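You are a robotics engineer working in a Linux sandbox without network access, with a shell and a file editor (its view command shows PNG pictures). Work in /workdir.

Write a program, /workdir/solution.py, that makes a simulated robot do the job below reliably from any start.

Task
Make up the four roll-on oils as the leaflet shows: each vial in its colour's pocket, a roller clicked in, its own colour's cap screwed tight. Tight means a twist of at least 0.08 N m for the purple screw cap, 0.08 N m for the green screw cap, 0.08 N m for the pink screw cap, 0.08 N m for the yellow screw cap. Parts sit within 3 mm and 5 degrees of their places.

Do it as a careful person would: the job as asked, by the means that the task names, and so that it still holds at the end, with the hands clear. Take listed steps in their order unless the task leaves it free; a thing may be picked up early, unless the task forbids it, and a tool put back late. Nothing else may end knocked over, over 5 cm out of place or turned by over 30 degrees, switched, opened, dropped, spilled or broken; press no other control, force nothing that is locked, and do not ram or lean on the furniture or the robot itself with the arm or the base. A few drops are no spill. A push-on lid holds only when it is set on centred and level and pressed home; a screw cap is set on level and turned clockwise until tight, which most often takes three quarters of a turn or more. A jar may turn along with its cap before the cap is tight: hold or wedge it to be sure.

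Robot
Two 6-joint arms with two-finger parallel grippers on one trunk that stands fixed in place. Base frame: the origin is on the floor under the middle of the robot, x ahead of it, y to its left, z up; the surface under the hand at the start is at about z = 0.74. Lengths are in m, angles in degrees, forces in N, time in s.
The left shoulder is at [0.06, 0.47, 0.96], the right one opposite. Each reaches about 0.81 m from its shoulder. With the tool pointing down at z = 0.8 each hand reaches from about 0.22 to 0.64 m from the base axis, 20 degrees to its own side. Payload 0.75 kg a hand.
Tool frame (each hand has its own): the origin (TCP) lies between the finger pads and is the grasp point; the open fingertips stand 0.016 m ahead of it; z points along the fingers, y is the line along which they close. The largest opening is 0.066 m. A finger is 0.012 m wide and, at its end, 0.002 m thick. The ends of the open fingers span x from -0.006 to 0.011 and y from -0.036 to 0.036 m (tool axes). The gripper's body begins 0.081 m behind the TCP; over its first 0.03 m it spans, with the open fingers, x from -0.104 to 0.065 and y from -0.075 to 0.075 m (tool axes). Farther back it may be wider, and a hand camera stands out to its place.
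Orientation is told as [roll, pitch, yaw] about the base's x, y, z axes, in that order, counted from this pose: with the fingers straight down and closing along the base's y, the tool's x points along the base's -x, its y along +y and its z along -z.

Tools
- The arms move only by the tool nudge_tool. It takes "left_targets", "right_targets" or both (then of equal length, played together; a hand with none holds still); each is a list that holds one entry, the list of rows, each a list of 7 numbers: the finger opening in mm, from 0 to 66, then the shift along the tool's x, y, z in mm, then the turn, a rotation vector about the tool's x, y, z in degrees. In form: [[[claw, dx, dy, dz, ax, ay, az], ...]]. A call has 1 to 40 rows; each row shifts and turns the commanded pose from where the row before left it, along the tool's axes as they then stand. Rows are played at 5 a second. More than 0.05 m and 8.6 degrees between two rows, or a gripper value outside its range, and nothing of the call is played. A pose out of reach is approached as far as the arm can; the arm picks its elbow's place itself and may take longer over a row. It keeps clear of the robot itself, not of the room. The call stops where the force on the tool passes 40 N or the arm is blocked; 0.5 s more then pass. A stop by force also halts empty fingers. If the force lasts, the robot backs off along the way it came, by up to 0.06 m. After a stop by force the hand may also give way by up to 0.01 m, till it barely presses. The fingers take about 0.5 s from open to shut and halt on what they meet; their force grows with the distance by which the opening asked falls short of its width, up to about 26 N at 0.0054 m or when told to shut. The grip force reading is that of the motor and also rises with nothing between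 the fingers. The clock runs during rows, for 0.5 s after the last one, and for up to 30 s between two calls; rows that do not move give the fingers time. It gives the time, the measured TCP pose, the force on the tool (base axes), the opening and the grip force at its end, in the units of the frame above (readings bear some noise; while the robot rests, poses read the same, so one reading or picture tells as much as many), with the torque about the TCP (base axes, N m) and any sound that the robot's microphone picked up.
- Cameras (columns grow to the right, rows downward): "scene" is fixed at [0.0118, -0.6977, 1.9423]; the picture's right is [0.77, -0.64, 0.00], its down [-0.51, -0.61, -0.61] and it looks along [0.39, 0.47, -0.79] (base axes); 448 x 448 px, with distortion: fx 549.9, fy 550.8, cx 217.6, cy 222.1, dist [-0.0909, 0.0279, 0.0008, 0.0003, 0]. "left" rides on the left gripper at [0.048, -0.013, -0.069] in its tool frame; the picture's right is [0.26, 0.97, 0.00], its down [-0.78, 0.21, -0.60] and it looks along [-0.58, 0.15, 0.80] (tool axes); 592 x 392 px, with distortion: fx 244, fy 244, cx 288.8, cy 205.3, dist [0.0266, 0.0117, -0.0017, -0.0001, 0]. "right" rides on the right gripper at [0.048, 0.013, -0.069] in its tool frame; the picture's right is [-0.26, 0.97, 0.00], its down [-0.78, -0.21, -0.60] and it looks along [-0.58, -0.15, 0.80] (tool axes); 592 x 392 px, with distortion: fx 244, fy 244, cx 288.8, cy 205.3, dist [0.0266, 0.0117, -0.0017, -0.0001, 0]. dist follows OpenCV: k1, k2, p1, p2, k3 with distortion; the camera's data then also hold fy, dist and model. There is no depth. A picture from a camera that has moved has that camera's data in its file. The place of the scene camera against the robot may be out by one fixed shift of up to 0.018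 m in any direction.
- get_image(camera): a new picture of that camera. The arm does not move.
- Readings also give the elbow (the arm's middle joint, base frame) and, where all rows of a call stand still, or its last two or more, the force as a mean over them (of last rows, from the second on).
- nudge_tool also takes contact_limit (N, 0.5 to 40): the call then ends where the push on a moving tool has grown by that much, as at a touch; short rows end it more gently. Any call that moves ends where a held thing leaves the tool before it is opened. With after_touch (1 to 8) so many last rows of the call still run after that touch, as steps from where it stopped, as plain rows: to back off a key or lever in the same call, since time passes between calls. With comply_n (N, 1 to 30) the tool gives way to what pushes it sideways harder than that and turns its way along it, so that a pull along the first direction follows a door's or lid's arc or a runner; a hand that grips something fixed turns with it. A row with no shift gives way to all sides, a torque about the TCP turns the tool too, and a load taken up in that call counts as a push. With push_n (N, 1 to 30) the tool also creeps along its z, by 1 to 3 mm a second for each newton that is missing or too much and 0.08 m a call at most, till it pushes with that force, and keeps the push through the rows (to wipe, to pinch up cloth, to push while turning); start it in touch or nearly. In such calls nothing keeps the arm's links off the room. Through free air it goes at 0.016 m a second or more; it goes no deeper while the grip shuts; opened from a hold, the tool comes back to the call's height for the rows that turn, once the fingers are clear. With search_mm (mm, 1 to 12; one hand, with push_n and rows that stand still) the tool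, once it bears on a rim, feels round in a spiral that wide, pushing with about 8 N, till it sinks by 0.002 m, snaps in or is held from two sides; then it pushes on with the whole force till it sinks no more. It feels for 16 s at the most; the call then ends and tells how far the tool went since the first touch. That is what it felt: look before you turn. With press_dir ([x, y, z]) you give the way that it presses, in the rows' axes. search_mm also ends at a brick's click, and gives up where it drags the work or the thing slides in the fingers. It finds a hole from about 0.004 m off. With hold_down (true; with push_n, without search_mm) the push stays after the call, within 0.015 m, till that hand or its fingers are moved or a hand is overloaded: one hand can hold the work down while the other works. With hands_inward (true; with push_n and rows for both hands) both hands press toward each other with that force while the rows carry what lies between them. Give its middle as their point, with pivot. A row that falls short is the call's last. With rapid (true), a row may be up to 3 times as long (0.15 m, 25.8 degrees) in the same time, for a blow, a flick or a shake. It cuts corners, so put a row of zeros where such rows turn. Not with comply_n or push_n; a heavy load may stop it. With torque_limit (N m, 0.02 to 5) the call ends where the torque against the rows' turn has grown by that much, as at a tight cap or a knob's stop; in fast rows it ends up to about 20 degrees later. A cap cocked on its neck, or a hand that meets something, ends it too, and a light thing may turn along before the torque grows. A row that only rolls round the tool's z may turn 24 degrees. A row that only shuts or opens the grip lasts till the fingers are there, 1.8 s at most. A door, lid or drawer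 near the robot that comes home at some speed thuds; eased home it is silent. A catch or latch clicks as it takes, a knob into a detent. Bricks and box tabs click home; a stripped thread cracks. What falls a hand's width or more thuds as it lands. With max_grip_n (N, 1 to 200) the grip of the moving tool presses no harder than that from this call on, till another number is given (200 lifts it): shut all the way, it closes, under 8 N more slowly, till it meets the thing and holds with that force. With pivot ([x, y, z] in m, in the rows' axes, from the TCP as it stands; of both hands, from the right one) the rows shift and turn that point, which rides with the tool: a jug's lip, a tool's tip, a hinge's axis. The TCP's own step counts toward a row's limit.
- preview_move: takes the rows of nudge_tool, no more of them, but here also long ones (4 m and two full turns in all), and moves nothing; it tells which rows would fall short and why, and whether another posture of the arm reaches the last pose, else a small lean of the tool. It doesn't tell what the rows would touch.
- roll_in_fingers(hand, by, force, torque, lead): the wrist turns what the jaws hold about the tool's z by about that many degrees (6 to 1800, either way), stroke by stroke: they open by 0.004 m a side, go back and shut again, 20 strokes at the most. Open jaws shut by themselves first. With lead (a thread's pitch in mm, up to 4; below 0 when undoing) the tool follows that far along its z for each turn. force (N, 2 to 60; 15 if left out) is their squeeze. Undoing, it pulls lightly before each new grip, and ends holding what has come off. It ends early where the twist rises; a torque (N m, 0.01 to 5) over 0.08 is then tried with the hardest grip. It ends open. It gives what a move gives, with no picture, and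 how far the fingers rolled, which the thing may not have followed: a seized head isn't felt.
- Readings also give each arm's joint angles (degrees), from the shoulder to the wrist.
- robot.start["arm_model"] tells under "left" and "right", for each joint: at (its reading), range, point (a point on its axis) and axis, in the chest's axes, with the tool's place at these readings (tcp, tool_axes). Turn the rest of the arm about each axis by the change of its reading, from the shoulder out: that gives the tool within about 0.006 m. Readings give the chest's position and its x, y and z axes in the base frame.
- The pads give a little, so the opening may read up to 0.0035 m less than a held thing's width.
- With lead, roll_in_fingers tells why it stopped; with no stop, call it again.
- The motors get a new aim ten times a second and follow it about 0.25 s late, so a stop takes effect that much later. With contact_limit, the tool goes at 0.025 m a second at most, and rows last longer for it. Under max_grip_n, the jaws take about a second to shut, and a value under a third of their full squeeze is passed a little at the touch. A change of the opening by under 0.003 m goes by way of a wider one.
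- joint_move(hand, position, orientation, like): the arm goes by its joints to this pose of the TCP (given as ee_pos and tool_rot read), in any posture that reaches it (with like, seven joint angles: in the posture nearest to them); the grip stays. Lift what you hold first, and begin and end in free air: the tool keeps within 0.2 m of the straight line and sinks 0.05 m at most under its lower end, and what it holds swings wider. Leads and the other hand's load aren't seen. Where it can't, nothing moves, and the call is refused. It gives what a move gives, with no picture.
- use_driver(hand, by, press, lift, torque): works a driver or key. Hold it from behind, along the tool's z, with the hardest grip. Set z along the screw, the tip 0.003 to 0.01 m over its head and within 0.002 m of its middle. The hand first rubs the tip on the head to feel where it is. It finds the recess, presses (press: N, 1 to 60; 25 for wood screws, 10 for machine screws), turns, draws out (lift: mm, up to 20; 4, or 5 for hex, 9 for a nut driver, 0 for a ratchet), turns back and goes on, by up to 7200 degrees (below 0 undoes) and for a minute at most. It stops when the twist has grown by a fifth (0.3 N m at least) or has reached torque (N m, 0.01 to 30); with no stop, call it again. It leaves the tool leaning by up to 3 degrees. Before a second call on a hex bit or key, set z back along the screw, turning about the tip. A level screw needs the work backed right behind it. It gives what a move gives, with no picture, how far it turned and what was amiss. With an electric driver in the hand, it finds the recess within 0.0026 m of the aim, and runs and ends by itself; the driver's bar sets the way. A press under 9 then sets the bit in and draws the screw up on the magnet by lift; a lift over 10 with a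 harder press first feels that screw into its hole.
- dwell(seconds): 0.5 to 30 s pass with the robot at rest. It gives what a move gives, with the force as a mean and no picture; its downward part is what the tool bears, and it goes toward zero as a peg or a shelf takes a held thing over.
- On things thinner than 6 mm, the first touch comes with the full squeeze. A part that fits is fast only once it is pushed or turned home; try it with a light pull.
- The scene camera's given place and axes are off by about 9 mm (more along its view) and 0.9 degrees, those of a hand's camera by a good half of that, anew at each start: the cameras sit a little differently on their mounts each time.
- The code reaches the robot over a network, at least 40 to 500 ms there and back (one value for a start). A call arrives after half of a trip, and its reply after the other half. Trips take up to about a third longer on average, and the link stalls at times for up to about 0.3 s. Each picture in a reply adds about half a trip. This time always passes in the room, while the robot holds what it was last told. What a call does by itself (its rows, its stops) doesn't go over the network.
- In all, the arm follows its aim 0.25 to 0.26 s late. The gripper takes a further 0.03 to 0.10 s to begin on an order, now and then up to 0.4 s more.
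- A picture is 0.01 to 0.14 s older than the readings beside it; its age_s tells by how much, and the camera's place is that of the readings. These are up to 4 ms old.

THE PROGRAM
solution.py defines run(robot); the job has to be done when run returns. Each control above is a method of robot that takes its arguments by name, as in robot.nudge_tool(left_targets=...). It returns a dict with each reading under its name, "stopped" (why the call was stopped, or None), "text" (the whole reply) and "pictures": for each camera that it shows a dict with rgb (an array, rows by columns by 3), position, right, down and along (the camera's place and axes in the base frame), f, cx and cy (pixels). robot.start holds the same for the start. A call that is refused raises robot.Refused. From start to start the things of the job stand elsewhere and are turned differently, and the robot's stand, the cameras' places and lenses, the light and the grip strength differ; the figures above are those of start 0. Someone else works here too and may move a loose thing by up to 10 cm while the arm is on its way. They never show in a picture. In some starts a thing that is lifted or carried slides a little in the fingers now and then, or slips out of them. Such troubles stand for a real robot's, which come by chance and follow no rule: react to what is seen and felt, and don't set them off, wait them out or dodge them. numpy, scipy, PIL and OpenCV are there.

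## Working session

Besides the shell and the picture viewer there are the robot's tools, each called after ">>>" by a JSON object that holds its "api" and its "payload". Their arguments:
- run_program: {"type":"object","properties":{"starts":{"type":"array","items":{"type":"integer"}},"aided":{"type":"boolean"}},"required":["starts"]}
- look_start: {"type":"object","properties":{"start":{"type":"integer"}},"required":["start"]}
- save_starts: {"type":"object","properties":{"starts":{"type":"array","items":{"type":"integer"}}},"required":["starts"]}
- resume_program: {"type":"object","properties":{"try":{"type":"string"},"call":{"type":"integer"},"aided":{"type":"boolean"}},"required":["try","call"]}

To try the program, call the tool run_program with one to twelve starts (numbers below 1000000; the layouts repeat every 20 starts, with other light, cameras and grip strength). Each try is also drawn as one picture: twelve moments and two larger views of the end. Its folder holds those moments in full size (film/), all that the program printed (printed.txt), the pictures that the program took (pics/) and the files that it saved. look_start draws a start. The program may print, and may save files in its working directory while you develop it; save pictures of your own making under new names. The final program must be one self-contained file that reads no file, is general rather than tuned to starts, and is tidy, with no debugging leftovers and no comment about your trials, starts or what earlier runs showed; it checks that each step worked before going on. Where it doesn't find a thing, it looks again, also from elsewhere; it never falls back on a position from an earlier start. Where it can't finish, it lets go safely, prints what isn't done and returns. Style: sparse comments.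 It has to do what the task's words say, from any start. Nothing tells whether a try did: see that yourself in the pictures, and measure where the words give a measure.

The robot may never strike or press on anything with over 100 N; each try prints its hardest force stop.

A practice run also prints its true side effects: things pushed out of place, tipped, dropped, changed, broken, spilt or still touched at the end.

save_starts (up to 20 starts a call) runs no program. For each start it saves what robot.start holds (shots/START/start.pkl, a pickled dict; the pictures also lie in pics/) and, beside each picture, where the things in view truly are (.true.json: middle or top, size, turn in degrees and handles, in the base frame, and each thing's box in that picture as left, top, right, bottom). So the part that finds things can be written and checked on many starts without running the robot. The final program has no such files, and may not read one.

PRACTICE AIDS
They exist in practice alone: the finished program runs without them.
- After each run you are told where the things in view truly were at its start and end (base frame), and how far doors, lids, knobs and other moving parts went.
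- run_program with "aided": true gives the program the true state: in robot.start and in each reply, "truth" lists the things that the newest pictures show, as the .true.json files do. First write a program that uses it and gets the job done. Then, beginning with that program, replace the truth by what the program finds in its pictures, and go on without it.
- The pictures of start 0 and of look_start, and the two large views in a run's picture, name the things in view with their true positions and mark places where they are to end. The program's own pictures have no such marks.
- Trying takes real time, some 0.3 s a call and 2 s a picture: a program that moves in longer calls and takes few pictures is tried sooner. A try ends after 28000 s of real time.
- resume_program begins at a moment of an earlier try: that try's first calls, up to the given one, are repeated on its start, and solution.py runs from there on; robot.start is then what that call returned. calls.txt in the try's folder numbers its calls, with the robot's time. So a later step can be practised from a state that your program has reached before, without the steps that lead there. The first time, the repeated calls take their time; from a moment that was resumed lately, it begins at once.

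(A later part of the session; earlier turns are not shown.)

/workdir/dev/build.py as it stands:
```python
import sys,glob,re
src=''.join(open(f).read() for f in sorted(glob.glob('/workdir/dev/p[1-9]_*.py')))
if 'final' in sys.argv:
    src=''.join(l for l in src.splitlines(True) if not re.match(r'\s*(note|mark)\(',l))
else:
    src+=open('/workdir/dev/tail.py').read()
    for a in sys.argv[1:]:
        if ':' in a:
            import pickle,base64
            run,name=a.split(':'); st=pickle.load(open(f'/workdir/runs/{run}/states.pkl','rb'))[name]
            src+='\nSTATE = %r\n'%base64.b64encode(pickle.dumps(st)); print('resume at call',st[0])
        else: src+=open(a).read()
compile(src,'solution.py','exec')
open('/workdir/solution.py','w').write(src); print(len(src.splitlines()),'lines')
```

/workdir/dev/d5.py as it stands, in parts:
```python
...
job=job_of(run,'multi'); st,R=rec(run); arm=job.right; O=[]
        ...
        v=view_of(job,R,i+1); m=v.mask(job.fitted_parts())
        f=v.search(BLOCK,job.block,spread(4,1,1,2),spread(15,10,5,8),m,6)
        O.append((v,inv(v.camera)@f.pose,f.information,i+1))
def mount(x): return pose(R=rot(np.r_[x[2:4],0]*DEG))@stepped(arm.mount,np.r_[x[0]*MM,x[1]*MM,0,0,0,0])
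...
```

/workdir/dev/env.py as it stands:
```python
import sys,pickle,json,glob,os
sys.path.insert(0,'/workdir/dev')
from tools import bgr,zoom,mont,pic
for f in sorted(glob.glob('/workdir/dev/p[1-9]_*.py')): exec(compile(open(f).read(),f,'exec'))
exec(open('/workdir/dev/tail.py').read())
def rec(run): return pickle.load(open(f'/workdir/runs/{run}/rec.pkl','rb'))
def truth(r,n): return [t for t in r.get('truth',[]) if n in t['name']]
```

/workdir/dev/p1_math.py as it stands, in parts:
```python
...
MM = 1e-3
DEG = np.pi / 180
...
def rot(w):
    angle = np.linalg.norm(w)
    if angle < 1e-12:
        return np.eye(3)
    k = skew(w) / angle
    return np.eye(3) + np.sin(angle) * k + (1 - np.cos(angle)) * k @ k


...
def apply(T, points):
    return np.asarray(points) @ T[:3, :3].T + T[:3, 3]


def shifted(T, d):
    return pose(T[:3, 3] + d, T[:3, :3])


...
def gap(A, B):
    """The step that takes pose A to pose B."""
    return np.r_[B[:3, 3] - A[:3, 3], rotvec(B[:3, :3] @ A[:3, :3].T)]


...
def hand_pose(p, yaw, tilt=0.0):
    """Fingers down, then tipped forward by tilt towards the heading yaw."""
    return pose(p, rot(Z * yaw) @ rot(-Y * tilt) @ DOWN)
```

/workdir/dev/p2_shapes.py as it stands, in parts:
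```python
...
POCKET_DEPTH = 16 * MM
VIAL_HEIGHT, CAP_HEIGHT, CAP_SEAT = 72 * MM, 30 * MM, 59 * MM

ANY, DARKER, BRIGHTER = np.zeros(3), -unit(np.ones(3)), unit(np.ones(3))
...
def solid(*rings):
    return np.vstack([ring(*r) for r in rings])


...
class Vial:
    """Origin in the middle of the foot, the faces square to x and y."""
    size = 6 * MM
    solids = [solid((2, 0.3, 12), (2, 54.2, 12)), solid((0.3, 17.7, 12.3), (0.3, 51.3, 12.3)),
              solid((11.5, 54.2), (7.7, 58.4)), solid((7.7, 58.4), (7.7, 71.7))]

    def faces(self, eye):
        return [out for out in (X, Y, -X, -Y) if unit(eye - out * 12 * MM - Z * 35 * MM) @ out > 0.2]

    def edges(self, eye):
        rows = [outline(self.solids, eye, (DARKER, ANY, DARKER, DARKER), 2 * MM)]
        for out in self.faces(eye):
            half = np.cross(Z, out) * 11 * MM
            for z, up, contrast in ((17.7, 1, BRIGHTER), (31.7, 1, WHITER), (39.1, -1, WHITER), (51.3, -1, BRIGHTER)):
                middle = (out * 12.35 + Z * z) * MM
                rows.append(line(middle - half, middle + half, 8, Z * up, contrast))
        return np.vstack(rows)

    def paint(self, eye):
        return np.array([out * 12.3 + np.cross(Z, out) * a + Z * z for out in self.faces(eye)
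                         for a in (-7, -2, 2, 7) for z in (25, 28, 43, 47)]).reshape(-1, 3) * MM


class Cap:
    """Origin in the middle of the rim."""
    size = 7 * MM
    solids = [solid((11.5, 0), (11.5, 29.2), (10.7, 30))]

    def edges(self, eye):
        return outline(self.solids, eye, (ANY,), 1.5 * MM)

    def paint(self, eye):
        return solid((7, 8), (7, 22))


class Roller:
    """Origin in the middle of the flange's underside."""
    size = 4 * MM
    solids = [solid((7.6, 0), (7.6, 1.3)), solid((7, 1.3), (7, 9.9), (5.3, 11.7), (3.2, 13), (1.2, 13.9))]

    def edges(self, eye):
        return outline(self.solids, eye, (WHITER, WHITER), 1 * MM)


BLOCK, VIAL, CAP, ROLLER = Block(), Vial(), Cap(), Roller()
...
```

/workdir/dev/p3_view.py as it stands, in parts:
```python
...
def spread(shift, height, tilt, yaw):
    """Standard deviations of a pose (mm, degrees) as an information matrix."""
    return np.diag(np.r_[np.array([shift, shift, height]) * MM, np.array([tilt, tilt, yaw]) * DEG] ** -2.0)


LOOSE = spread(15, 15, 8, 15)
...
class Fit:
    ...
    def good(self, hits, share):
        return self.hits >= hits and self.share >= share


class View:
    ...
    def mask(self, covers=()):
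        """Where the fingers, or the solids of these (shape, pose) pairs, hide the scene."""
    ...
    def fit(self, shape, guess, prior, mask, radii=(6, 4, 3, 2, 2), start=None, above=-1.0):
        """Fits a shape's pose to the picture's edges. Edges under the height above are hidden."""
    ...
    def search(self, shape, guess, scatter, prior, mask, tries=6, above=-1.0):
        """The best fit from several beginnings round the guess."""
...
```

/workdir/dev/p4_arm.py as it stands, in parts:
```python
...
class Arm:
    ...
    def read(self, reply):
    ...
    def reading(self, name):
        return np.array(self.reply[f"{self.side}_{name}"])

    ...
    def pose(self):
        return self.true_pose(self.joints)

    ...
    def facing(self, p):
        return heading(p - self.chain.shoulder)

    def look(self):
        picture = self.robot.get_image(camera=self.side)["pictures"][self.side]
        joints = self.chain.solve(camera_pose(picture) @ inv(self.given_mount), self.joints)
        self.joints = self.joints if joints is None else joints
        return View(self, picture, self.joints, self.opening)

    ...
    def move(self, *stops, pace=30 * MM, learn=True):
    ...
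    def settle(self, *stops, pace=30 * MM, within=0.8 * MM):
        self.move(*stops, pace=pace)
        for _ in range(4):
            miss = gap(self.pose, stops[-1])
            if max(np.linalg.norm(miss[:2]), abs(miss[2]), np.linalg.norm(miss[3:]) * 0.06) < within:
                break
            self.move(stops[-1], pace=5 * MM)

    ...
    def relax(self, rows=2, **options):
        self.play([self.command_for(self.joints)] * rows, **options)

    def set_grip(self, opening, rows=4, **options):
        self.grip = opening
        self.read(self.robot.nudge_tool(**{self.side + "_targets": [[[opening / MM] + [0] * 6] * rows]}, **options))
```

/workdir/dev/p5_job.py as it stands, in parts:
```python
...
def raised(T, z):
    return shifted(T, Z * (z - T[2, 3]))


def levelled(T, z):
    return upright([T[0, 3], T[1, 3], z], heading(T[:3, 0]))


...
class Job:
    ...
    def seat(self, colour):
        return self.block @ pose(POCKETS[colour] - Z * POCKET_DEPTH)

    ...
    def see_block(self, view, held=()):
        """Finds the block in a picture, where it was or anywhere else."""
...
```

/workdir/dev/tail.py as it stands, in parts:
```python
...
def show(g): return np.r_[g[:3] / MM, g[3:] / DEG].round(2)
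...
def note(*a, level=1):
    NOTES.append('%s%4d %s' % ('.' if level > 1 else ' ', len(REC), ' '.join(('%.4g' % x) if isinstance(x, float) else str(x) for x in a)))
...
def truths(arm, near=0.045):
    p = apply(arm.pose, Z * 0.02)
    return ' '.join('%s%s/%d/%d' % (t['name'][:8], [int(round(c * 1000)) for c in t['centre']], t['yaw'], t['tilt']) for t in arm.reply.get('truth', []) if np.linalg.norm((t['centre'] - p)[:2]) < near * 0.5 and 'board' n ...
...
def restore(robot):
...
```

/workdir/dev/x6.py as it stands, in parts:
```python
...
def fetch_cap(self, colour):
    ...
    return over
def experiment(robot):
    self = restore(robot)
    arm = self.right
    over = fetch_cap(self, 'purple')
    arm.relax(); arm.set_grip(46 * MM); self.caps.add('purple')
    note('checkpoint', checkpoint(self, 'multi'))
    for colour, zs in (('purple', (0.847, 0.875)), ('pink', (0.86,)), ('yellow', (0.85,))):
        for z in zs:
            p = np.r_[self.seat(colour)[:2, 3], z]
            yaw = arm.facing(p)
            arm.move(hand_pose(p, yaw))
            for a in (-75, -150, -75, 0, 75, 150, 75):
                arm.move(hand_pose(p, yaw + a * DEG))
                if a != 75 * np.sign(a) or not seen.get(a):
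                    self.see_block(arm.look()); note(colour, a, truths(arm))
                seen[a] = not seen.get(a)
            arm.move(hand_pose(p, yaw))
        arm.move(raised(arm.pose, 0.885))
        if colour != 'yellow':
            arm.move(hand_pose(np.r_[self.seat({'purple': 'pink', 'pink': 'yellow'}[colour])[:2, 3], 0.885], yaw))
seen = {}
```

View /workdir/my/a.png

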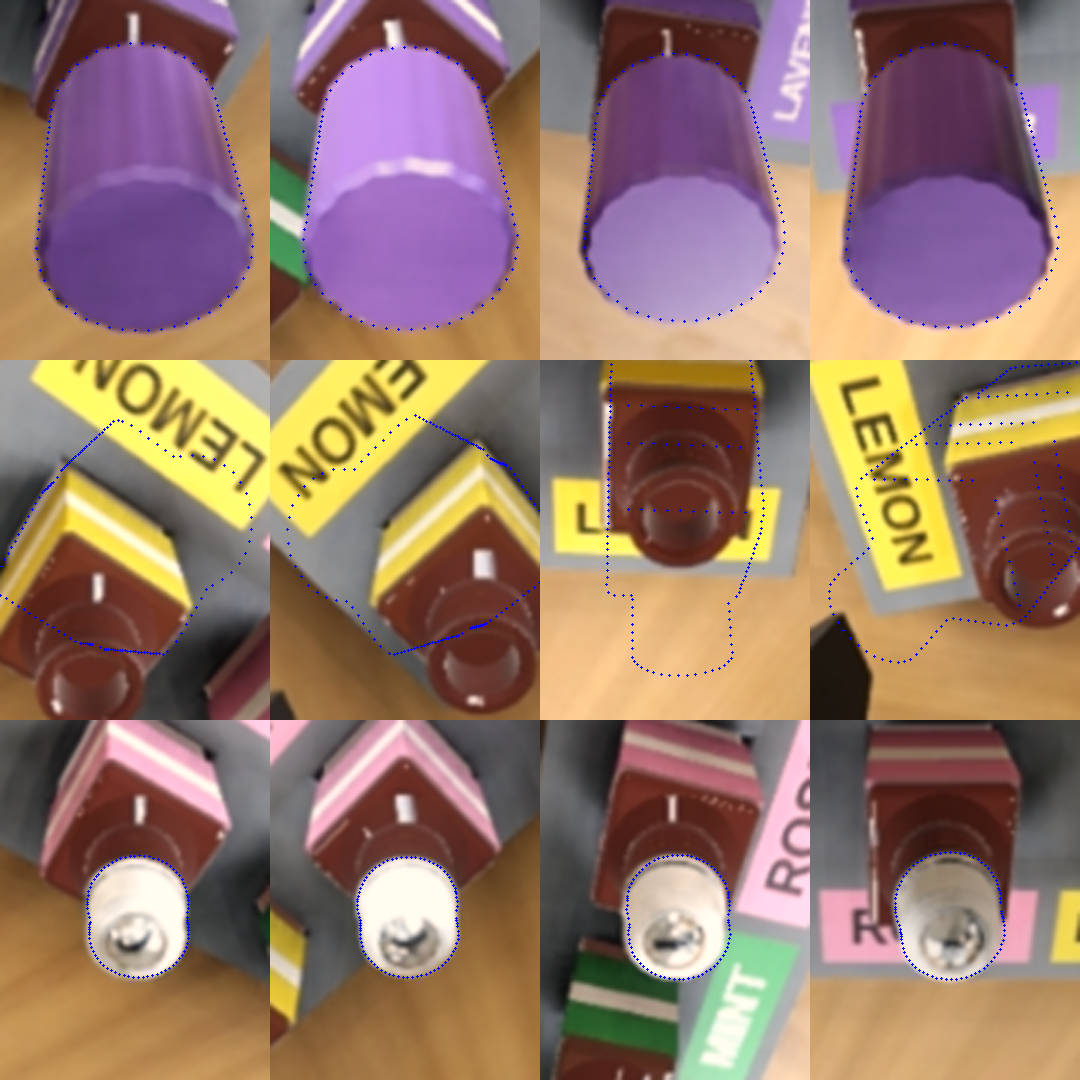

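```bash
cd /workdir/dev && python3 - <<'E'
s=open('d5.py').read()
s=s.replace("f=v.search(BLOCK,job.block,spread(4,1,1,2),spread(15,10,5,8),m,6)\n        O.append(","f=v.search(BLOCK,job.block,spread(3,.5,.3,1),spread(5,1,.5,2),m,10); f=v.fit(BLOCK,f.pose,LOOSE,m,(2,2)); print(i+1,f.hits,f.seen,end='; ')\n        if f.good(50,.8): O.append(")
open('d5.py','w').write(s)
E
python3 d5.py
```

```text
31 75 75; 33 112 119; 36 63 63; 38 57 58; 40 133 136; 45 85 85; 47 138 143; 51 94 96; 53 160 161; 60 133 138; 62 110 114; 65 125 145; 67 109 110; 69 108 108; 76 89 95; 78 72 76; 82 93 99; 84 67 73; [ 0.33  0.37 -0.15  0.26] chi 0.6682185909877345
[[-0.71 -0.22  0.78 -0.12  0.28  0.01]
 [ 0.09 -2.4   0.17 -0.31  0.18  0.08]
 [ 0.69 -3.33  0.13 -0.41  0.13  0.11]]
[0.12 0.21 0.26 0.51 0.23 0.04]
[11.57 11.39 29.76  1.14] [ 0.27  0.37  0.62 -0.16 -0.11  1.  ]
[11.53 11.38 29.82  1.24] [ 0.38  0.53  0.67 -0.4  -0.02  0.94]
[11.49 11.38 29.78  1.16] [ 0.44  0.64  0.65 -0.38 -0.04  0.31]
[11.47 11.38 29.88  1.23] [ 0.46  0.7   0.63 -0.35 -0.03  0.17]
[11.45 11.38 29.72  1.05] [ 0.46  0.73  0.6  -0.32 -0.02  0.25]
[17.05 32.67 40.1  51.72 12.23 53.23 58.4   7.51  2.26 12.38 71.75 11.5 ] [ 0.02  0.23  0.55 -0.03  0.05  0.25]
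[16.62 31.85 39.34 52.   12.2  53.25 58.4   7.51  1.96 12.03 71.81 11.5 ] [0.01 0.4  0.57 0.03 0.06 0.29]
[16.73 31.77 39.31 52.3  12.19 53.35 58.4   7.55  2.07 11.95 71.85 11.5 ] [0.   0.47 0.47 0.07 0.09 0.2 ]
[16.73 31.75 39.29 52.39 12.19 53.33 58.4   7.57  1.87 11.93 71.83 11.5 ] [-0.02  0.49  0.46  0.07  0.12  0.19]
[16.73 31.73 39.3  52.38 12.19 53.38 58.4   7.58  1.88 11.93 71.81 11.5 ] [-0.02  0.49  0.46  0.07  0.12  0.15]
[ 7.62  1.23  7.01 10.06  5.3  11.7 ] [ 0.35  0.02 -0.01  0.07  0.04 -0.28]
[ 7.63  1.2   7.01 10.04  5.3  11.7 ] [ 0.43  0.02  0.05  0.13 -0.    0.09]
[ 7.64  1.21  7.   10.04  5.3  11.7 ] [ 0.46  0.01  0.08  0.14 -0.03  0.15]
[ 7.64  1.2   7.   10.03  5.3  11.7 ] [ 0.47  0.    0.09  0.14 -0.02  0.23]
[ 7.64  1.2   7.   10.03  5.3  11.7 ] [ 0.47 -0.    0.09  0.14 -0.01  0.2 ]
```

View /workdir/my/a.png

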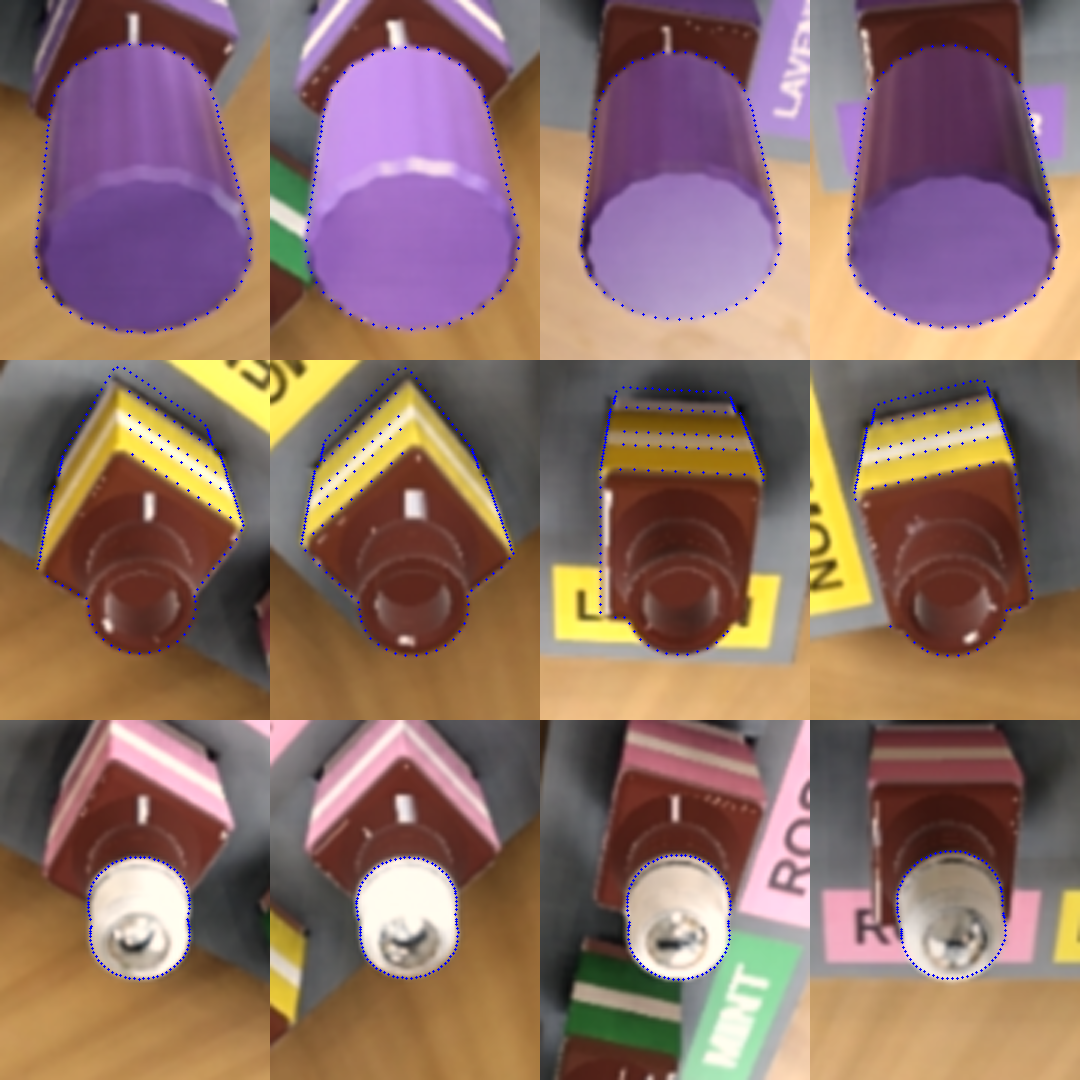

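```bash
cd /workdir && python3 - <<'E'
s=open('dev/p2_shapes.py').read()
s=s.replace("solid((0.3, 17.7, 12.3), (0.3, 51.3, 12.3))","solid((0.3, 17.7, 12.15), (0.3, 51.6, 12.15))").replace("solid((2, 0.3, 12), (2, 54.2, 12))","solid((2, 0, 12), (2, 54, 12))")
s=s.replace("solid((11.5, 54.2), (7.7, 58.4)), solid((7.7, 58.4), (7.7, 71.7))","solid((11.5, 54), (7.6, 58.4)), solid((7.6, 58.4), (7.6, 72))")
s=s.replace("(51.3, -1, BRIGHTER)","(51.6, -1, BRIGHTER)").replace("out * 12.35","out * 12.15").replace("out * 12.3 +","out * 12.15 +")
s=s.replace("solid((11.5, 0), (11.5, 29.2), (10.7, 30))","solid((11.4, 0), (11.4, 28.8), (10.35, 29.8))")
s=s.replace("(7, 9.9)","(7, 10)").replace("CAP_SEAT = 72 * MM, 30 * MM, 59 * MM","CAP_SEAT = 72 * MM, 30 * MM, 64 * MM")
open('dev/p2_shapes.py','w').write(s)
s=open('dev/p4_arm.py').read()
s+='''

    def twist(self, angle, rows=2):
        """Turns the last joint alone and gives the torque against it."""
        row = [self.grip / MM, 0, 0, 0, 0, 0, angle / DEG / rows]
        self.read(self.robot.nudge_tool(**{self.side + "_targets": [[row] * rows]}))
        self.command = self.command @ pose(R=rot(Z * angle))
        return -self.reading("torque") @ self.pose[:3, 2]
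'''
open('dev/p4_arm.py','w').write(s)
s=open('dev/x6.py').read()
s=s[:s.index('def experiment')]+'''def experiment(robot):
    self = restore(robot)
    arm = self.right
    for colour in ('purple', 'green'):
        over = fetch_cap(self, colour)
        cap = levelled(shifted(self.seat(colour), Z * 67 * MM), 0.819)
        self.caps.add(colour)
        for stroke in range(6):
            arm.relax(); arm.set_grip(40 * MM)
            def grasp(): return hand_pose(apply(cap, Z * 25 * MM), arm.facing(cap[:3, 3]) + 90 * DEG)
            arm.move(grasp(), pace=40 * MM, learn=False)
            view = arm.look()
            self.see_block(view)
            fit = view.fit(CAP, cap, spread(2, 3, 1, 1), view.mask())
            note('cap', fit.hits, fit.seen, show(gap(self.seat(colour), fit.pose))[:5], truths(arm))
            cap = levelled(fit.pose, fit.pose[2, 3])
            arm.settle(grasp(), pace=5 * MM, within=0.5 * MM)
            arm.set_grip(0, 5)
            note('closed', arm.opening, truths(arm))
            step = 20 if stroke < 3 else 6
            ts = []
            for k in range(180 // step):
                t = arm.twist(step * DEG); ts.append(t)
                if stroke >= 3: note('tw', stroke, k, t, arm.opening, arm.reading('contact_force'), truths(arm), arm.reply.get('heard'), arm.reply['stopped'])
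                if np.sum(np.array(ts) > 0.16) > 9: break
            note('stroke', stroke, np.array(ts), truths(arm))
            if np.sum(np.array(ts) > 0.16) > 5: break
        arm.relax(); arm.set_grip(40 * MM)
        arm.move(raised(arm.pose, 0.9))
        arm.move(hand_pose(arm.pose[:3, 3], 45 * DEG))
'''
open('dev/x6.py','w').write(s)
E
python3 dev/build.py dev/x6.py 018_start13:rollers
```

```text
resume at call 252
1193 lines
```

>>> {"api": "resume_program", "payload": {"try": "018_start13", "call": 252, "aided": true}}

```text
start 13: the program ran to its end; ended at 965 s after 345 calls; force stops 0; side effects: none; picture: runs/025_start13/film.png
truly, at the start (base frame, m): slate filling block middle [0.562, -0.074, 0.754], turned -84.0 degrees; lavender oil vial middle [0.607, 0.193, 0.784], turned -99.0 degrees; mint oil vial middle [0.542, 0.294, 0.784], turned -99.0 degrees; rose oil vial middle [0.621, 0.282, 0.784], turned -99.0 degrees; lemon oil vial middle [0.528, 0.205, 0.784], turned -99.0 degrees; roller ball middle [0.606, -0.323, 0.764], turned -97.0 degrees; purple screw cap middle [0.514, -0.413, 0.763], turned -97.0 degrees; roller ball middle [0.599, -0.372, 0.764], turned -97.0 degrees; green screw cap middle [0.527, -0.31, 0.763], turned -97.0 degrees; roller ball middle [0.593, -0.422, 0.764], turned -97.0 degrees; pink screw cap middle [0.507, -0.464, 0.763], turned -97.0 degrees; roller ball middle [0.587, -0.471, 0.764], turned -97.0 degrees; yellow screw cap middle [0.52, -0.361, 0.763], turned -97.0 degrees; roller board middle [0.547, -0.391, 0.751], turned -97.0 degrees
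truly, at the end (base frame, m): slate filling block middle [0.363, -0.063, 0.754], turned -155.0 degrees; lavender oil vial middle [0.44, -0.036, 0.788], turned -155.0 degrees; mint oil vial middle [0.391, -0.059, 0.788], turned -155.0 degrees; rose oil vial middle [0.342, -0.082, 0.788], turned -155.0 degrees; lemon oil vial middle [0.293, -0.105, 0.788], turned -155.0 degrees; purple screw cap middle [0.44, -0.036, 0.828], turned -56.0 degrees; green screw cap middle [0.391, -0.059, 0.828], turned -52.0 degrees; roller ball middle [0.342, -0.082, 0.827], turned -48.0 degrees; pink screw cap middle [0.509, -0.465, 0.763], turned -97.0 degrees; roller ball middle [0.213, -0.202, 0.748], turned -74.0 degrees; yellow screw cap middle [0.522, -0.362, 0.763], turned -97.0 degrees; oil bottle board middle [0.564, 0.245, 0.744], turned -99.0 degrees; roller board middle [0.548, -0.391, 0.751], turned -97.0 degrees; roll-on set leaflet middle [0.776, -0.131, 0.873], turned -86.0 degrees
```

```bash
cd /workdir && grep -v '^\.' runs/025_start13/notes.txt | grep -v 'calibrate\|block\|round\|neck'| sed 's/roller b[^/]*\/[^ ]* //; s/None None//' | awk '!/ tw / || $5>0.085' | cut -c1-220
```

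```text
   12 [ 1.4 -0.3 25.9]
   13 grip 0.0215 24.8 [ 1.4  0.  25.9] purple s[516, -413, 763]/-97/0
   16   held 44 48 [-0.49 -0.08  2.1  -1.74  5.96  1.11] 0.0215
   19   held 44 44 [-0.19  0.01 -0.02 -0.09  0.12  1.74] 0.0215
   19 over 0.05 [-0.25 -2.85  2.04  0.18 -0.31 -0.35] lavender[436, -38, 788]/-155/0 purple s[436, -40, 891]/-55/0
   21   held 42 44 [-0.26 -0.02  0.18 -0.08  0.5   1.34] 0.0215
   21 over 0.03 [-0.93  0.59  3.7   0.11 -0.16 -0.11] lavender[436, -38, 788]/-155/0 purple s[436, -36, 872]/-55/0
   23   held 40 46 [-0.19 -0.02  0.37 -0.36  1.15 -0.03] 0.0215
   23 over 0.017 [-2.04 -1.44 -2.69 -0.12  0.07 -0.1 ] lavender[436, -38, 788]/-155/0 purple s[435, -38, 852]/-55/0
   24 in 0.005 [ 0.05 -1.15  5.19  0.03  0.08 -0.11] [0.  0.6 0. ] None lavender[436, -38, 788]/-155/0 purple s[437, -38, 843]/-55/0
   25 in -0.002 [-0.87 -1.14 -3.98 -0.25  0.08  0.04] [2.6 2.5 4.1] None lavender[436, -38, 788]/-155/1 purple s[436, -38, 834]/-55/1
   26 in -0.006 [-0.08 -0.24 -3.9   0.18 -0.05 -0.05] [3.2 4.  7.3] None lavender[436, -37, 788]/-155/1 purple s[437, -37, 834]/-55/1
   31 cap 79 86 [ 0.37 -0.08 67.32  0.53 -0.3 ] lavender[436, -38, 788]/-155/0 purple s[436, -38, 834]/-55/0
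   37 closed 0.0215 lavender[436, -38, 788]/-155/1 purple s[437, -37, 834]/-55/1
   46 stroke 0 [0.05 0.   0.02 0.02 0.02 0.03 0.04 0.04 0.04] lavender[436, -37, 793]/-155/0 purple s[435, -37, 837]/125/0
   50 cap 80 86 [ 0.41 -0.17 65.54  0.39 -0.21] lavender[436, -38, 788]/-155/0 purple s[436, -38, 832]/125/0
   53 closed 0.0216 lavender[436, -38, 789]/-155/1 purple s[436, -38, 833]/125/1
   62 stroke 1 [0.   0.03 0.01 0.02 0.03 0.03 0.02 0.02 0.05] lavender[436, -38, 791]/-155/1 purple s[435, -37, 834]/-55/1
   66 cap 82 86 [ 0.54 -0.59 63.85  0.57 -0.16] lavender[436, -38, 788]/-155/0 purple s[436, -38, 831]/-55/0
   72 closed 0.0217 lavender[435, -39, 788]/-155/1 purple s[435, -39, 831]/-55/1
   81 stroke 2 [0.03 0.04 0.02 0.01 0.01 0.03 0.02 0.03 0.03] lavender[436, -38, 794]/-157/1 purple s[436, -37, 835]/126/1
   85 cap 77 86 [ 0.38 -0.56 62.42  0.7  -0.12] lavender[436, -38, 788]/-155/0 purple s[436, -38, 830]/127/0
   90 closed 0.0214 lavender[436, -38, 788]/-155/1 purple s[436, -37, 830]/127/1
  100 tw 3 9 0.09035 0.0214 [3.4 1.7 0.7] lavender[436, -38, 788]/-157/0 purple s[436, -38, 829]/68/0 
  118 tw 3 27 0.1101 0.0214 [-1.5 -3.2 -0.7] lavender[435, -38, 791]/-157/0 purple s[435, -38, 831]/-40/0 
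  119 tw 3 28 0.1401 0.0214 [-1.5 -2.2  0.8] lavender[435, -38, 791]/-157/0 purple s[435, -38, 831]/-46/0 
  120 tw 3 29 0.1702 0.0214 [-0.9 -2.2  0.6] lavender[435, -38, 791]/-157/1 purple s[435, -38, 831]/-52/1 
  120 stroke 3 [ 0.01  0.04  0.04  0.05  0.03  0.02  0.04  0.02  0.05  0.09  0.04  0.03  0.03  0.03  0.03 -0.01  0.02  0.    0.03  0.08  0.01  0.05  0.06  0.04  0.06  0.    0.07  0.11  0.14  0.17] lavender[435, -38, 791]
  124 cap 79 88 [ 0.3  -0.65 61.32  1.02 -0.02] lavender[436, -38, 788]/-155/0 purple s[436, -38, 828]/-50/0
  130 closed 0.0214 lavender[436, -38, 788]/-155/0 purple s[436, -38, 828]/-50/0
  131 tw 4 0 0.17 0.0214 [2.1 1.8 0.5] lavender[436, -38, 788]/-157/0 purple s[436, -38, 828]/-55/0 
  132 tw 4 1 0.3201 0.0215 [-1.5 -2.5 -0.7] lavender[436, -38, 788]/-157/0 purple s[435, -38, 828]/-58/0 
  133 tw 4 2 0.28 0.0221 [1.2 1.5 0.2] lavender[436, -38, 788]/-157/0 purple s[435, -38, 828]/-58/0 
  134 tw 4 3 0.2101 0.0219 [-2.1 -2.7 -0.4] lavender[435, -38, 788]/-157/0 purple s[435, -38, 828]/-58/0 
  135 tw 4 4 0.1701 0.0217 [3.8 2.8 0.4] lavender[436, -38, 788]/-157/0 purple s[435, -38, 828]/-58/0 
  136 tw 4 5 0.3301 0.0215 [ 2.3  2.4 -1. ] lavender[436, -38, 788]/-157/0 purple s[435, -38, 828]/-58/0 
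  137 tw 4 6 0.2997 0.022 [-3.6 -7.  -0.8] lavender[436, -42, 788]/-159/0 purple s[436, -42, 828]/-60/0 
  138 tw 4 7 0.2899 0.0219 [-3.4 -6.1 -0.8] lavender[436, -42, 789]/-159/1 purple s[436, -42, 829]/-60/1 
  139 tw 4 8 0.2198 0.0222 [-3.9 -6.1  0.2] lavender[436, -43, 789]/-159/1 purple s[436, -43, 829]/-60/1 
  140 tw 4 9 0.1799 0.0218 [ 0.5 -0.2  0.7] lavender[436, -44, 789]/-159/1 purple s[436, -44, 829]/-60/1 
  140 stroke 4 [0.17 0.32 0.28 0.21 0.17 0.33 0.3  0.29 0.22 0.18] lavender[436, -44, 789]/-159/1 purple s[436, -44, 829]/-60/1
  156 [ 1.81  0.39 23.4 ]
  157 grip 0.0218 24.6 [ 1.81  0.   23.4 ] green sc[528, -310, 763]/-97/0
  160   held 40 40 [ 0.27 -0.03 -1.02 -0.09 -1.26  0.48] 0.0218
  163   held 35 37 [ 0.24 -0.01 -0.91  0.02 -0.9   0.27] 0.0213
  163 over 0.05 [-3.99  6.02  0.29 -0.04 -0.07  0.84] mint oil[388, -65, 788]/-156/0 green sc[384, -60, 889]/-53/0
  165   held 37 37 [ 0.22 -0.05 -0.95  0.15 -1.13  0.29] 0.0213
  165 over 0.03 [ 3.29  1.16  0.97  0.12 -0.17 -0.28] mint oil[388, -65, 788]/-156/0 green sc[386, -67, 870]/-54/0
  167   held 36 38 [ 0.22 -0.09 -0.66  0.06 -0.03  2.04] 0.0213
  167 over 0.017 [-2.81 -1.89 -0.   -0.02  0.06  0.01] mint oil[388, -65, 788]/-156/0 green sc[381, -69, 856]/-53/0
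  168 in 0.005 [ 1.15 -1.08 10.77  0.48 -0.36  0.04] [-0.2 -1.4  3.4] None mint oil[388, -66, 788]/-156/1 green sc[385, -67, 849]/-53/1
  169 in -0.002 [-0.1  -1.64  2.48  0.35 -0.36  0.19] [-0.7 -1.9 -0.8] None mint oil[386, -66, 788]/-156/3 green sc[383, -68, 841]/-53/1
  170 in -0.006 [ 1.48  0.59  1.61  0.75 -0.83 -0.19] [1.5 1.7 1.7] None mint oil[387, -65, 788]/-156/1 green sc[385, -66, 840]/-54/1
  175 cap 26 87 [-4.36 -3.74 69.57 -0.06 -0.11] mint oil[387, -65, 788]/-156/0 green sc[387, -65, 834]/-53/0
  181 closed 0.0215 mint oil[386, -67, 789]/-156/3 green sc[384, -68, 835]/-53/3
  190 stroke 0 [ 0.03  0.03  0.01 -0.    0.02  0.02  0.07  0.08  0.01] mint oil[385, -65, 790]/-156/5 green sc[381, -64, 835]/126/5
  194 cap 23 86 [-4.19 -4.72 72.35  0.82  0.13] mint oil[387, -65, 788]/-156/0 green sc[387, -65, 832]/127/0
  200 closed 0.0219 mint oil[386, -67, 789]/-156/4 green sc[384, -69, 833]/126/4
  209 stroke 1 [ 0.04  0.01 -0.01  0.04 -0.02  0.02  0.03  0.01  0.03] mint oil[385, -65, 791]/-156/4 green sc[382, -64, 834]/-54/4
  213 cap 54 86 [-6.71 -3.41 71.03  4.45 -2.54] mint oil[384, -67, 792]/-156/7 green sc[379, -69, 835]/-54/7
  219 closed 0.0216 mint oil[385, -66, 790]/-156/5 green sc[381, -66, 833]/-54/5
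  228 stroke 2 [0.01 0.02 0.03 0.07 0.01 0.03 0.07 0.03 0.01] mint oil[384, -65, 792]/-156/6 green sc[380, -64, 833]/127/6
  232 cap 21 86 [-3.14 -5.65 74.    0.78 -0.41] mint oil[388, -65, 788]/-156/0 green sc[388, -65, 829]/127/0
  234 closed 0.0217 mint oil[386, -67, 789]/-156/4 green sc[384, -68, 830]/127/4
  236 tw 3 1 0.1005 0.0217 [-0.9 -1.   0.4] mint oil[386, -67, 789]/-156/4 green sc[383, -68, 830]/115/4 
  262 tw 3 27 0.1108 0.0217 [ 0.3  2.2 -0.3] mint oil[386, -66, 790]/-157/4 green sc[383, -67, 830]/-39/4 
  263 tw 3 28 0.1192 0.0217 [1.6 2.2 0.6] mint oil[386, -66, 790]/-158/3 green sc[384, -67, 830]/-45/3 
  264 tw 3 29 0.2008 0.0217 [-0.4  0.1  0.5] mint oil[386, -66, 790]/-158/3 green sc[384, -67, 830]/-50/3 
  264 stroke 3 [ 0.08  0.1   0.05  0.04  0.05  0.04  0.06  0.04  0.02  0.04  0.03  0.05  0.04  0.01  0.06  0.01  0.08  0.05  0.03  0.05 -0.    0.07  0.04  0.04  0.08  0.06  0.03  0.11  0.12  0.2 ] mint oil[386, -66, 790]
  268 cap 27 86 [-1.85 -7.04 75.7   0.58  0.23] mint oil[387, -65, 788]/-156/0 green sc[387, -65, 828]/-48/0
  271 closed 0.022 mint oil[386, -67, 789]/-156/4 green sc[384, -69, 829]/-49/4
  272 tw 4 0 0.1505 0.022 [-2.4 -2.4  0.2] mint oil[386, -67, 790]/-158/4 green sc[384, -69, 830]/-54/4 
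  273 tw 4 1 0.2999 0.022 [ 0.4 -0.7  0.5] mint oil[386, -67, 790]/-158/4 green sc[384, -69, 830]/-55/4 
  274 tw 4 2 0.09994 0.0214 [-0.7 -1.5  0.4] mint oil[386, -66, 790]/-158/3 green sc[384, -67, 830]/-54/3 
  275 tw 4 3 0.1399 0.021 [ 0.9  0.7 -1. ] mint oil[386, -66, 790]/-158/3 green sc[384, -67, 830]/-55/3 
  276 tw 4 4 0.1497 0.0209 [-1.4 -2.4 -0.9] mint oil[386, -65, 790]/-158/3 green sc[384, -66, 830]/-55/3 
  301 stroke 4 [ 0.15  0.3   0.1   0.14  0.15  0.02  0.05  0.    0.02  0.02 -0.05  0.03  0.03  0.02  0.04  0.03  0.05 -0.02 -0.02 -0.01  0.04  0.01  0.01  0.01  0.02  0.04  0.01  0.03  0.03  0.02] mint oil[388, -62, 789]
  305 cap 25 88 [ -8.87 -14.61  75.12  -0.77   0.42] mint oil[389, -58, 789]/-155/4 green sc[386, -58, 829]/-52/4
  311 closed 0 
  341 stroke 5 [ 0.02 -0.03  0.02  0.01 -0.    0.02  0.    0.02 -0.03  0.04 -0.01  0.02  0.01  0.02 -0.01  0.01  0.03  0.01  0.04 -0.01 -0.01  0.01  0.    0.   -0.01  0.04 -0.01  0.02  0.03  0.01] mint oil[390, -61, 788]
```

```bash
cd /workdir && awk '$2>=17 && $2<=37 || $2>=141 && $2<=182' runs/025_start13/notes.txt | grep '^\.' | cut -c1-200; echo; awk '$1==163||$1==165||$1==167' runs/025_start13/notes.txt | cut -c1-200
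```

```text
.  17 move right miss [-1.01 -0.68  0.63  0.    0.08 -0.07] [ 0.08  0.19 -0.18 -0.01 -0.09  0.01] [ 0. -1. -1.  0.  1. -1.] [ 0.05 -0.1   0.1  -0.03  0.15  0.34]
.  18 move right miss [-0.98 -0.58  2.68  0.08 -0.1  -0.03] [-0.04  0.62 -0.66  0.03  0.17 -0.08] [ 1.  1. -1.  0.  1. -1.] [ 0.07 -0.05  0.05 -0.03  0.12  0.34]
.  20 move right miss [-0.79  0.19  4.63  0.1  -0.16 -0.1 ] [-0.09  0.47 -0.03  0.05 -0.27 -0.19] [ 1.  1.  1.  1. -1. -1.] [ 0.06  0.09 -0.1  -0.03  0.16  0.32]
.  22 move right miss [-1.94 -1.74 -2.13 -0.04  0.17  0.02] [ 0.01  0.67 -1.69 -0.1   0.88  0.03] [-1.  1.  1.  1. -1. -1.] [ 0.04  0.23 -0.11 -0.01  0.08  0.26]
.  24 move right miss [ 0.05 -1.15  0.19  0.03  0.08 -0.11] [ 0.11  0.25 -0.44 -0.08  0.16  0.01] [-1.  1. -1.  1. -1. -1.] [ 0.04  0.29 -0.26 -0.02  0.16  0.27]
.  25 move right miss [-0.87 -1.14 -1.98 -0.25  0.08  0.04] [-0.03  0.11 -0.59  0.11  0.24 -0.01] [ 1.  1.  1. -1. -1.  0.] [ 0.04  0.29 -0.26 -0.02  0.16  0.27]
.  26 move right miss [-0.08 -0.24  2.1   0.18 -0.05 -0.05] [ 0.04  0.38 -0.33 -0.08  0.11  0.  ] [-1.  1. -1.  1. -1.  0.] [ 0.04  0.29 -0.26 -0.02  0.16  0.27]
.  30 move right miss [-1.12  0.09 -0.28 -0.04  0.04 -0.1 ] [-0.09  0.14 -0.33 -0.    0.13 -0.19] [ 1. -1.  1. -1. -1. -1.] [ 0.04  0.29 -0.26 -0.02  0.16  0.27]
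.  32 move right miss [-0.7  -1.34 -0.68 -0.26  0.06 -0.21] [-0.01  0.18 -0.49  0.13  0.07 -0.24] [-1.  1. -1. -1.  1. -1.] [ 0.04  0.29 -0.26 -0.02  0.16  0.27]
.  33 move right miss [-0.19 -0.55  0.4  -0.19  0.13 -0.23] [ 0.01 -0.07  0.21  0.03 -0.37 -0.22] [-1.  1. -1.  1.  1. -1.] [ 0.04  0.35 -0.41  0.02  0.18  0.2 ]
.  34 move right miss [-1.31  0.16 -2.3   0.02  0.07  0.1 ] [-0.09  0.09 -0.62 -0.07  0.49  0.02] [ 1. -1.  1.  1. -1. -1.] [ 0.04  0.33 -0.34  0.03  0.07  0.13]
.  35 move right miss [-0.1  -0.55 -0.79 -0.13  0.07 -0.02] [ 0.02 -0.04 -0.07  0.03 -0.02 -0.01] [-1.  1. -1. -1.  1.  1.] [ 0.02  0.35 -0.49  0.01  0.18  0.13]
.  36 move right miss [-0.21  0.66 -1.7   0.16 -0.06  0.19] [-0.04 -0.02 -0.29 -0.06  0.47  0.16] [ 1. -1. -1.  1. -1. -1.] [ 0.02  0.34 -0.51  0.02  0.18  0.13]
. 143 move right miss [ 0.92  0.47  1.79  0.14 -0.25 -0.1 ] [ 0.   -0.03  0.39  0.09 -0.09 -0.09] [ 0. -1. -1.  0.  1.  0.] [ 0.23  0.18 -0.68 -0.03  0.43  0.53]
. 144 move right miss [-0.51 -0.72 -3.65 -0.13  0.33  0.1 ] [ 0.07 -0.07 -0.57 -0.16  0.32  0.17] [-1.  1. -1.  1.  1.  1.] [ 0.23  0.17 -0.56 -0.01  0.4   0.5 ]
. 145 move right miss [ 5.55 -0.66  1.11  0.11 -0.08 -0.02] [ 0.27 -0.74  1.36 -0.19 -0.52  0.34] [-1. -1.  1.  1. -1. -1.] [ 0.25  0.15 -0.71 -0.05  0.48  0.55]
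. 147 move right miss [ 2.07  1.25  2.51  0.03 -0.13 -0.  ] [-0.07 -0.13  0.78  0.01 -0.51 -0.07] [ 1.  1. -1.  1.  1. -1.] [ 0.28  0.07 -0.56 -0.07  0.43  0.59]
. 149 move right miss [ 2.98  0.84  0.83  0.   -0.08  0.12] [ 0.01 -0.41  0.97  0.02 -0.48  0.12] [-1.  1.  1.  1. -1. -1.] [ 0.27  0.05 -0.41 -0.07  0.33  0.57]
. 151 move right miss [ 3.15  0.6  -0.28  0.13  0.07 -0.17] [ 0.11 -0.58  1.09 -0.18 -0.54  0.03] [-1.  1.  1.  1. -1.  0.] [ 0.27 -0.02 -0.26 -0.06  0.25  0.59]
. 152 move right miss [ 2.87  1.02 -0.16 -0.05  0.01 -0.17] [-0.03 -0.54  1.05  0.06 -0.53 -0.23] [ 1. -1.  1. -1. -1.  1.] [ 0.28 -0.1  -0.11 -0.09  0.18  0.59]
. 153 move right miss [ 3.36  0.93 -0.16  0.1  -0.14 -0.06] [ 0.04 -0.5   0.96 -0.06 -0.29  0.  ] [-1. -1.  1.  1. -1. -1.] [ 0.28 -0.18  0.04 -0.08  0.1   0.56]
. 154 move right miss [ 1.25 -0.46 -1.46 -0.08  0.12  0.04] [ 0.08 -0.42  0.5   0.05 -0.22  0.09] [ 1. -1.  1. -1. -1.  0.] [ 0.28 -0.25  0.19 -0.09  0.06  0.56]
. 155 move right miss [ 1.35  0.04 -0.97  0.04  0.05  0.04] [ 0.07 -0.34  0.46 -0.07 -0.16  0.14] [ 1. -1.  1.  1. -1.  1.] [ 0.31 -0.38  0.34 -0.08 -0.01  0.59]
. 159 move right miss [ 0.62  0.27 -1.15 -0.09  0.08  0.02] [-0.03 -0.3   0.32  0.08 -0.12 -0.05] [ 0. -1. -1.  0.  1.  0.] [ 0.33 -0.48  0.48 -0.1  -0.06  0.63]
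. 161 move right miss [ 1.01 -0.09 -0.44 -0.01  0.02 -0.16] [ 0.04 -0.23  0.32  0.   -0.11 -0.12] [ 0. -1. -1. -1.  1.  1.] [ 0.32 -0.57  0.57 -0.07 -0.09  0.62]
. 162 move right miss [-1.11 -2.93  1.22  0.01 -0.17  0.05] [ 0.06  0.84 -1.27  0.13  0.55  0.09] [ 1.  1. -1. -1.  1. -1.] [ 0.33 -0.64  0.67 -0.07 -0.12  0.58]
. 164 move right miss [-2.28 -1.59  0.98  0.07 -0.06  0.  ] [-0.08  0.71 -1.09  0.    0.47 -0.08] [-1.  1.  1.  1. -1.  1.] [ 0.34 -0.54  0.52 -0.06 -0.06  0.59]
. 166 move right miss [-2.13 -1.35  0.8  -0.01 -0.01  0.11] [-0.09  0.55 -0.84  0.01  0.28  0.01] [ 1.  1.  1.  1. -1. -1.] [ 0.33 -0.44  0.37 -0.06  0.    0.58]
. 168 move right miss [ 1.15 -1.08  5.77  0.48 -0.36  0.04] [ 0.19  0.87 -0.42 -0.03  0.15  0.24] [-1.  1. -1. -1. -1. -1.] [ 0.31 -0.35  0.22 -0.06  0.06  0.58]
. 169 move right miss [-0.1  -1.64  4.48  0.35 -0.36  0.19] [ 0.09  0.96 -0.85  0.05  0.39  0.26] [ 1.  1.  1. -1. -1.  1.] [ 0.31 -0.35  0.22 -0.06  0.06  0.58]
. 170 move right miss [ 1.48  0.59  7.61  0.75 -0.83 -0.19] [ 0.02  1.09 -0.46  0.17  0.48 -0.23] [ 1.  1. -1.  1. -1.  1.] [ 0.31 -0.35  0.22 -0.06  0.06  0.58]
. 174 move right miss [-2.23 -3.45 -1.61 -0.49  0.24 -0.03] [ 0.    0.31 -0.91  0.14  0.07 -0.08] [ 1.  1.  1. -1.  1. -1.] [ 0.31 -0.35  0.22 -0.06  0.06  0.58]
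. 176 move right miss [-1.06 -1.75 -2.05 -0.09  0.18 -0.  ] [ 0.06  0.11 -0.63 -0.09  0.33  0.1 ] [-1.  1. -1.  1.  1. -1.] [ 0.31 -0.35  0.22 -0.06  0.06  0.58]
. 177 move right miss [-0.94 -1.54 -0.33 -0.16  0.1  -0.01] [ 0.02  0.2  -0.44  0.03  0.05 -0.  ] [ 1.  1. -1. -1.  1.  1.] [ 0.33 -0.32  0.07 -0.08  0.13  0.61]
. 178 move right miss [-0.65 -0.84 -0.34  0.06  0.05 -0.01] [ 0.03  0.2  -0.43 -0.08  0.25  0.05] [ 1.  1. -1.  1.  1.  0.] [ 0.33 -0.26 -0.07 -0.07  0.15  0.61]
. 179 move right miss [-0.03 -0.42  0.7  -0.14 -0.18  0.08] [-0.06  0.13 -0.1   0.25 -0.02 -0.07] [ 1.  1. -1. -1.  1.  1.] [ 0.34 -0.2  -0.2  -0.09  0.23  0.62]
. 180 move right miss [ 0.26  0.08  0.4   0.08 -0.24 -0.02] [-0.03  0.14 -0.17  0.14  0.25 -0.1 ] [-1.  1. -1.  1. -1. -1.] [ 0.32 -0.16 -0.23 -0.02  0.22  0.6 ]

  163   held 35 37 [ 0.24 -0.01 -0.91  0.02 -0.9   0.27] 0.0213
  163   block 0 77 95 [ 2.79 -7.12  0.58  0.13 -0.08 -2.06]
  163    calibrate right miss [-0.53 -0.33  0.08] sd [1.51 0.73 0.73] [0.73 1.8  0.9 ] offsets [ 0.    0.2  -0.01 -2.2  -0.5  -0.81]
  163   neck 32 48 [-0.05 -0.07 -0.05  0.11  0.06  0.21]
  163 over 0.05 [-3.99  6.02  0.29 -0.04 -0.07  0.84] mint oil[388, -65, 788]/-156/0 roller b[388, -65, 827]/-58/0 green sc[384, -60, 889]/-53/0
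  165   held 37 37 [ 0.22 -0.05 -0.95  0.15 -1.13  0.29] 0.0213
  165   block 0 63 81 [-4.71 -1.7  -0.36 -0.01  0.13 -0.01]
  165    calibrate right miss [ 0.46 -0.27 -0.37] sd [0.65 0.66 0.54] [0.78 1.48 0.81] offsets [ 0.    0.17 -0.02 -2.25 -0.57 -0.8 ]
  165   neck 29 51 [-0.64 -0.57 -0.19  0.16 -0.19  0.88]
  165 over 0.03 [ 3.29  1.16  0.97  0.12 -0.17 -0.28] mint oil[388, -65, 788]/-156/0 roller b[388, -65, 827]/-58/0 green sc[386, -67, 870]/-54/0
  167   held 36 38 [ 0.22 -0.09 -0.66  0.06 -0.03  2.04] 0.0213
  167   block 0 57 64 [-0.17 -0.16 -0.28  0.07 -0.13 -0.04]
  167    calibrate right miss [ 0.43 -0.38  0.19] sd [0.53 0.59 0.45] [0.71 1.54 0.76] offsets [ 0.    0.15 -0.02 -2.2  -0.46 -0.81]
  167   neck 32 73 [ 0.17  0.33 -0.01 -0.05  0.02  0.3 ]
  167 over 0.017 [-2.81 -1.89 -0.   -0.02  0.06  0.01] mint oil[388, -65, 788]/-156/0 roller b[388, -65, 827]/-58/0 green sc[381, -69, 856]/-53/0
```

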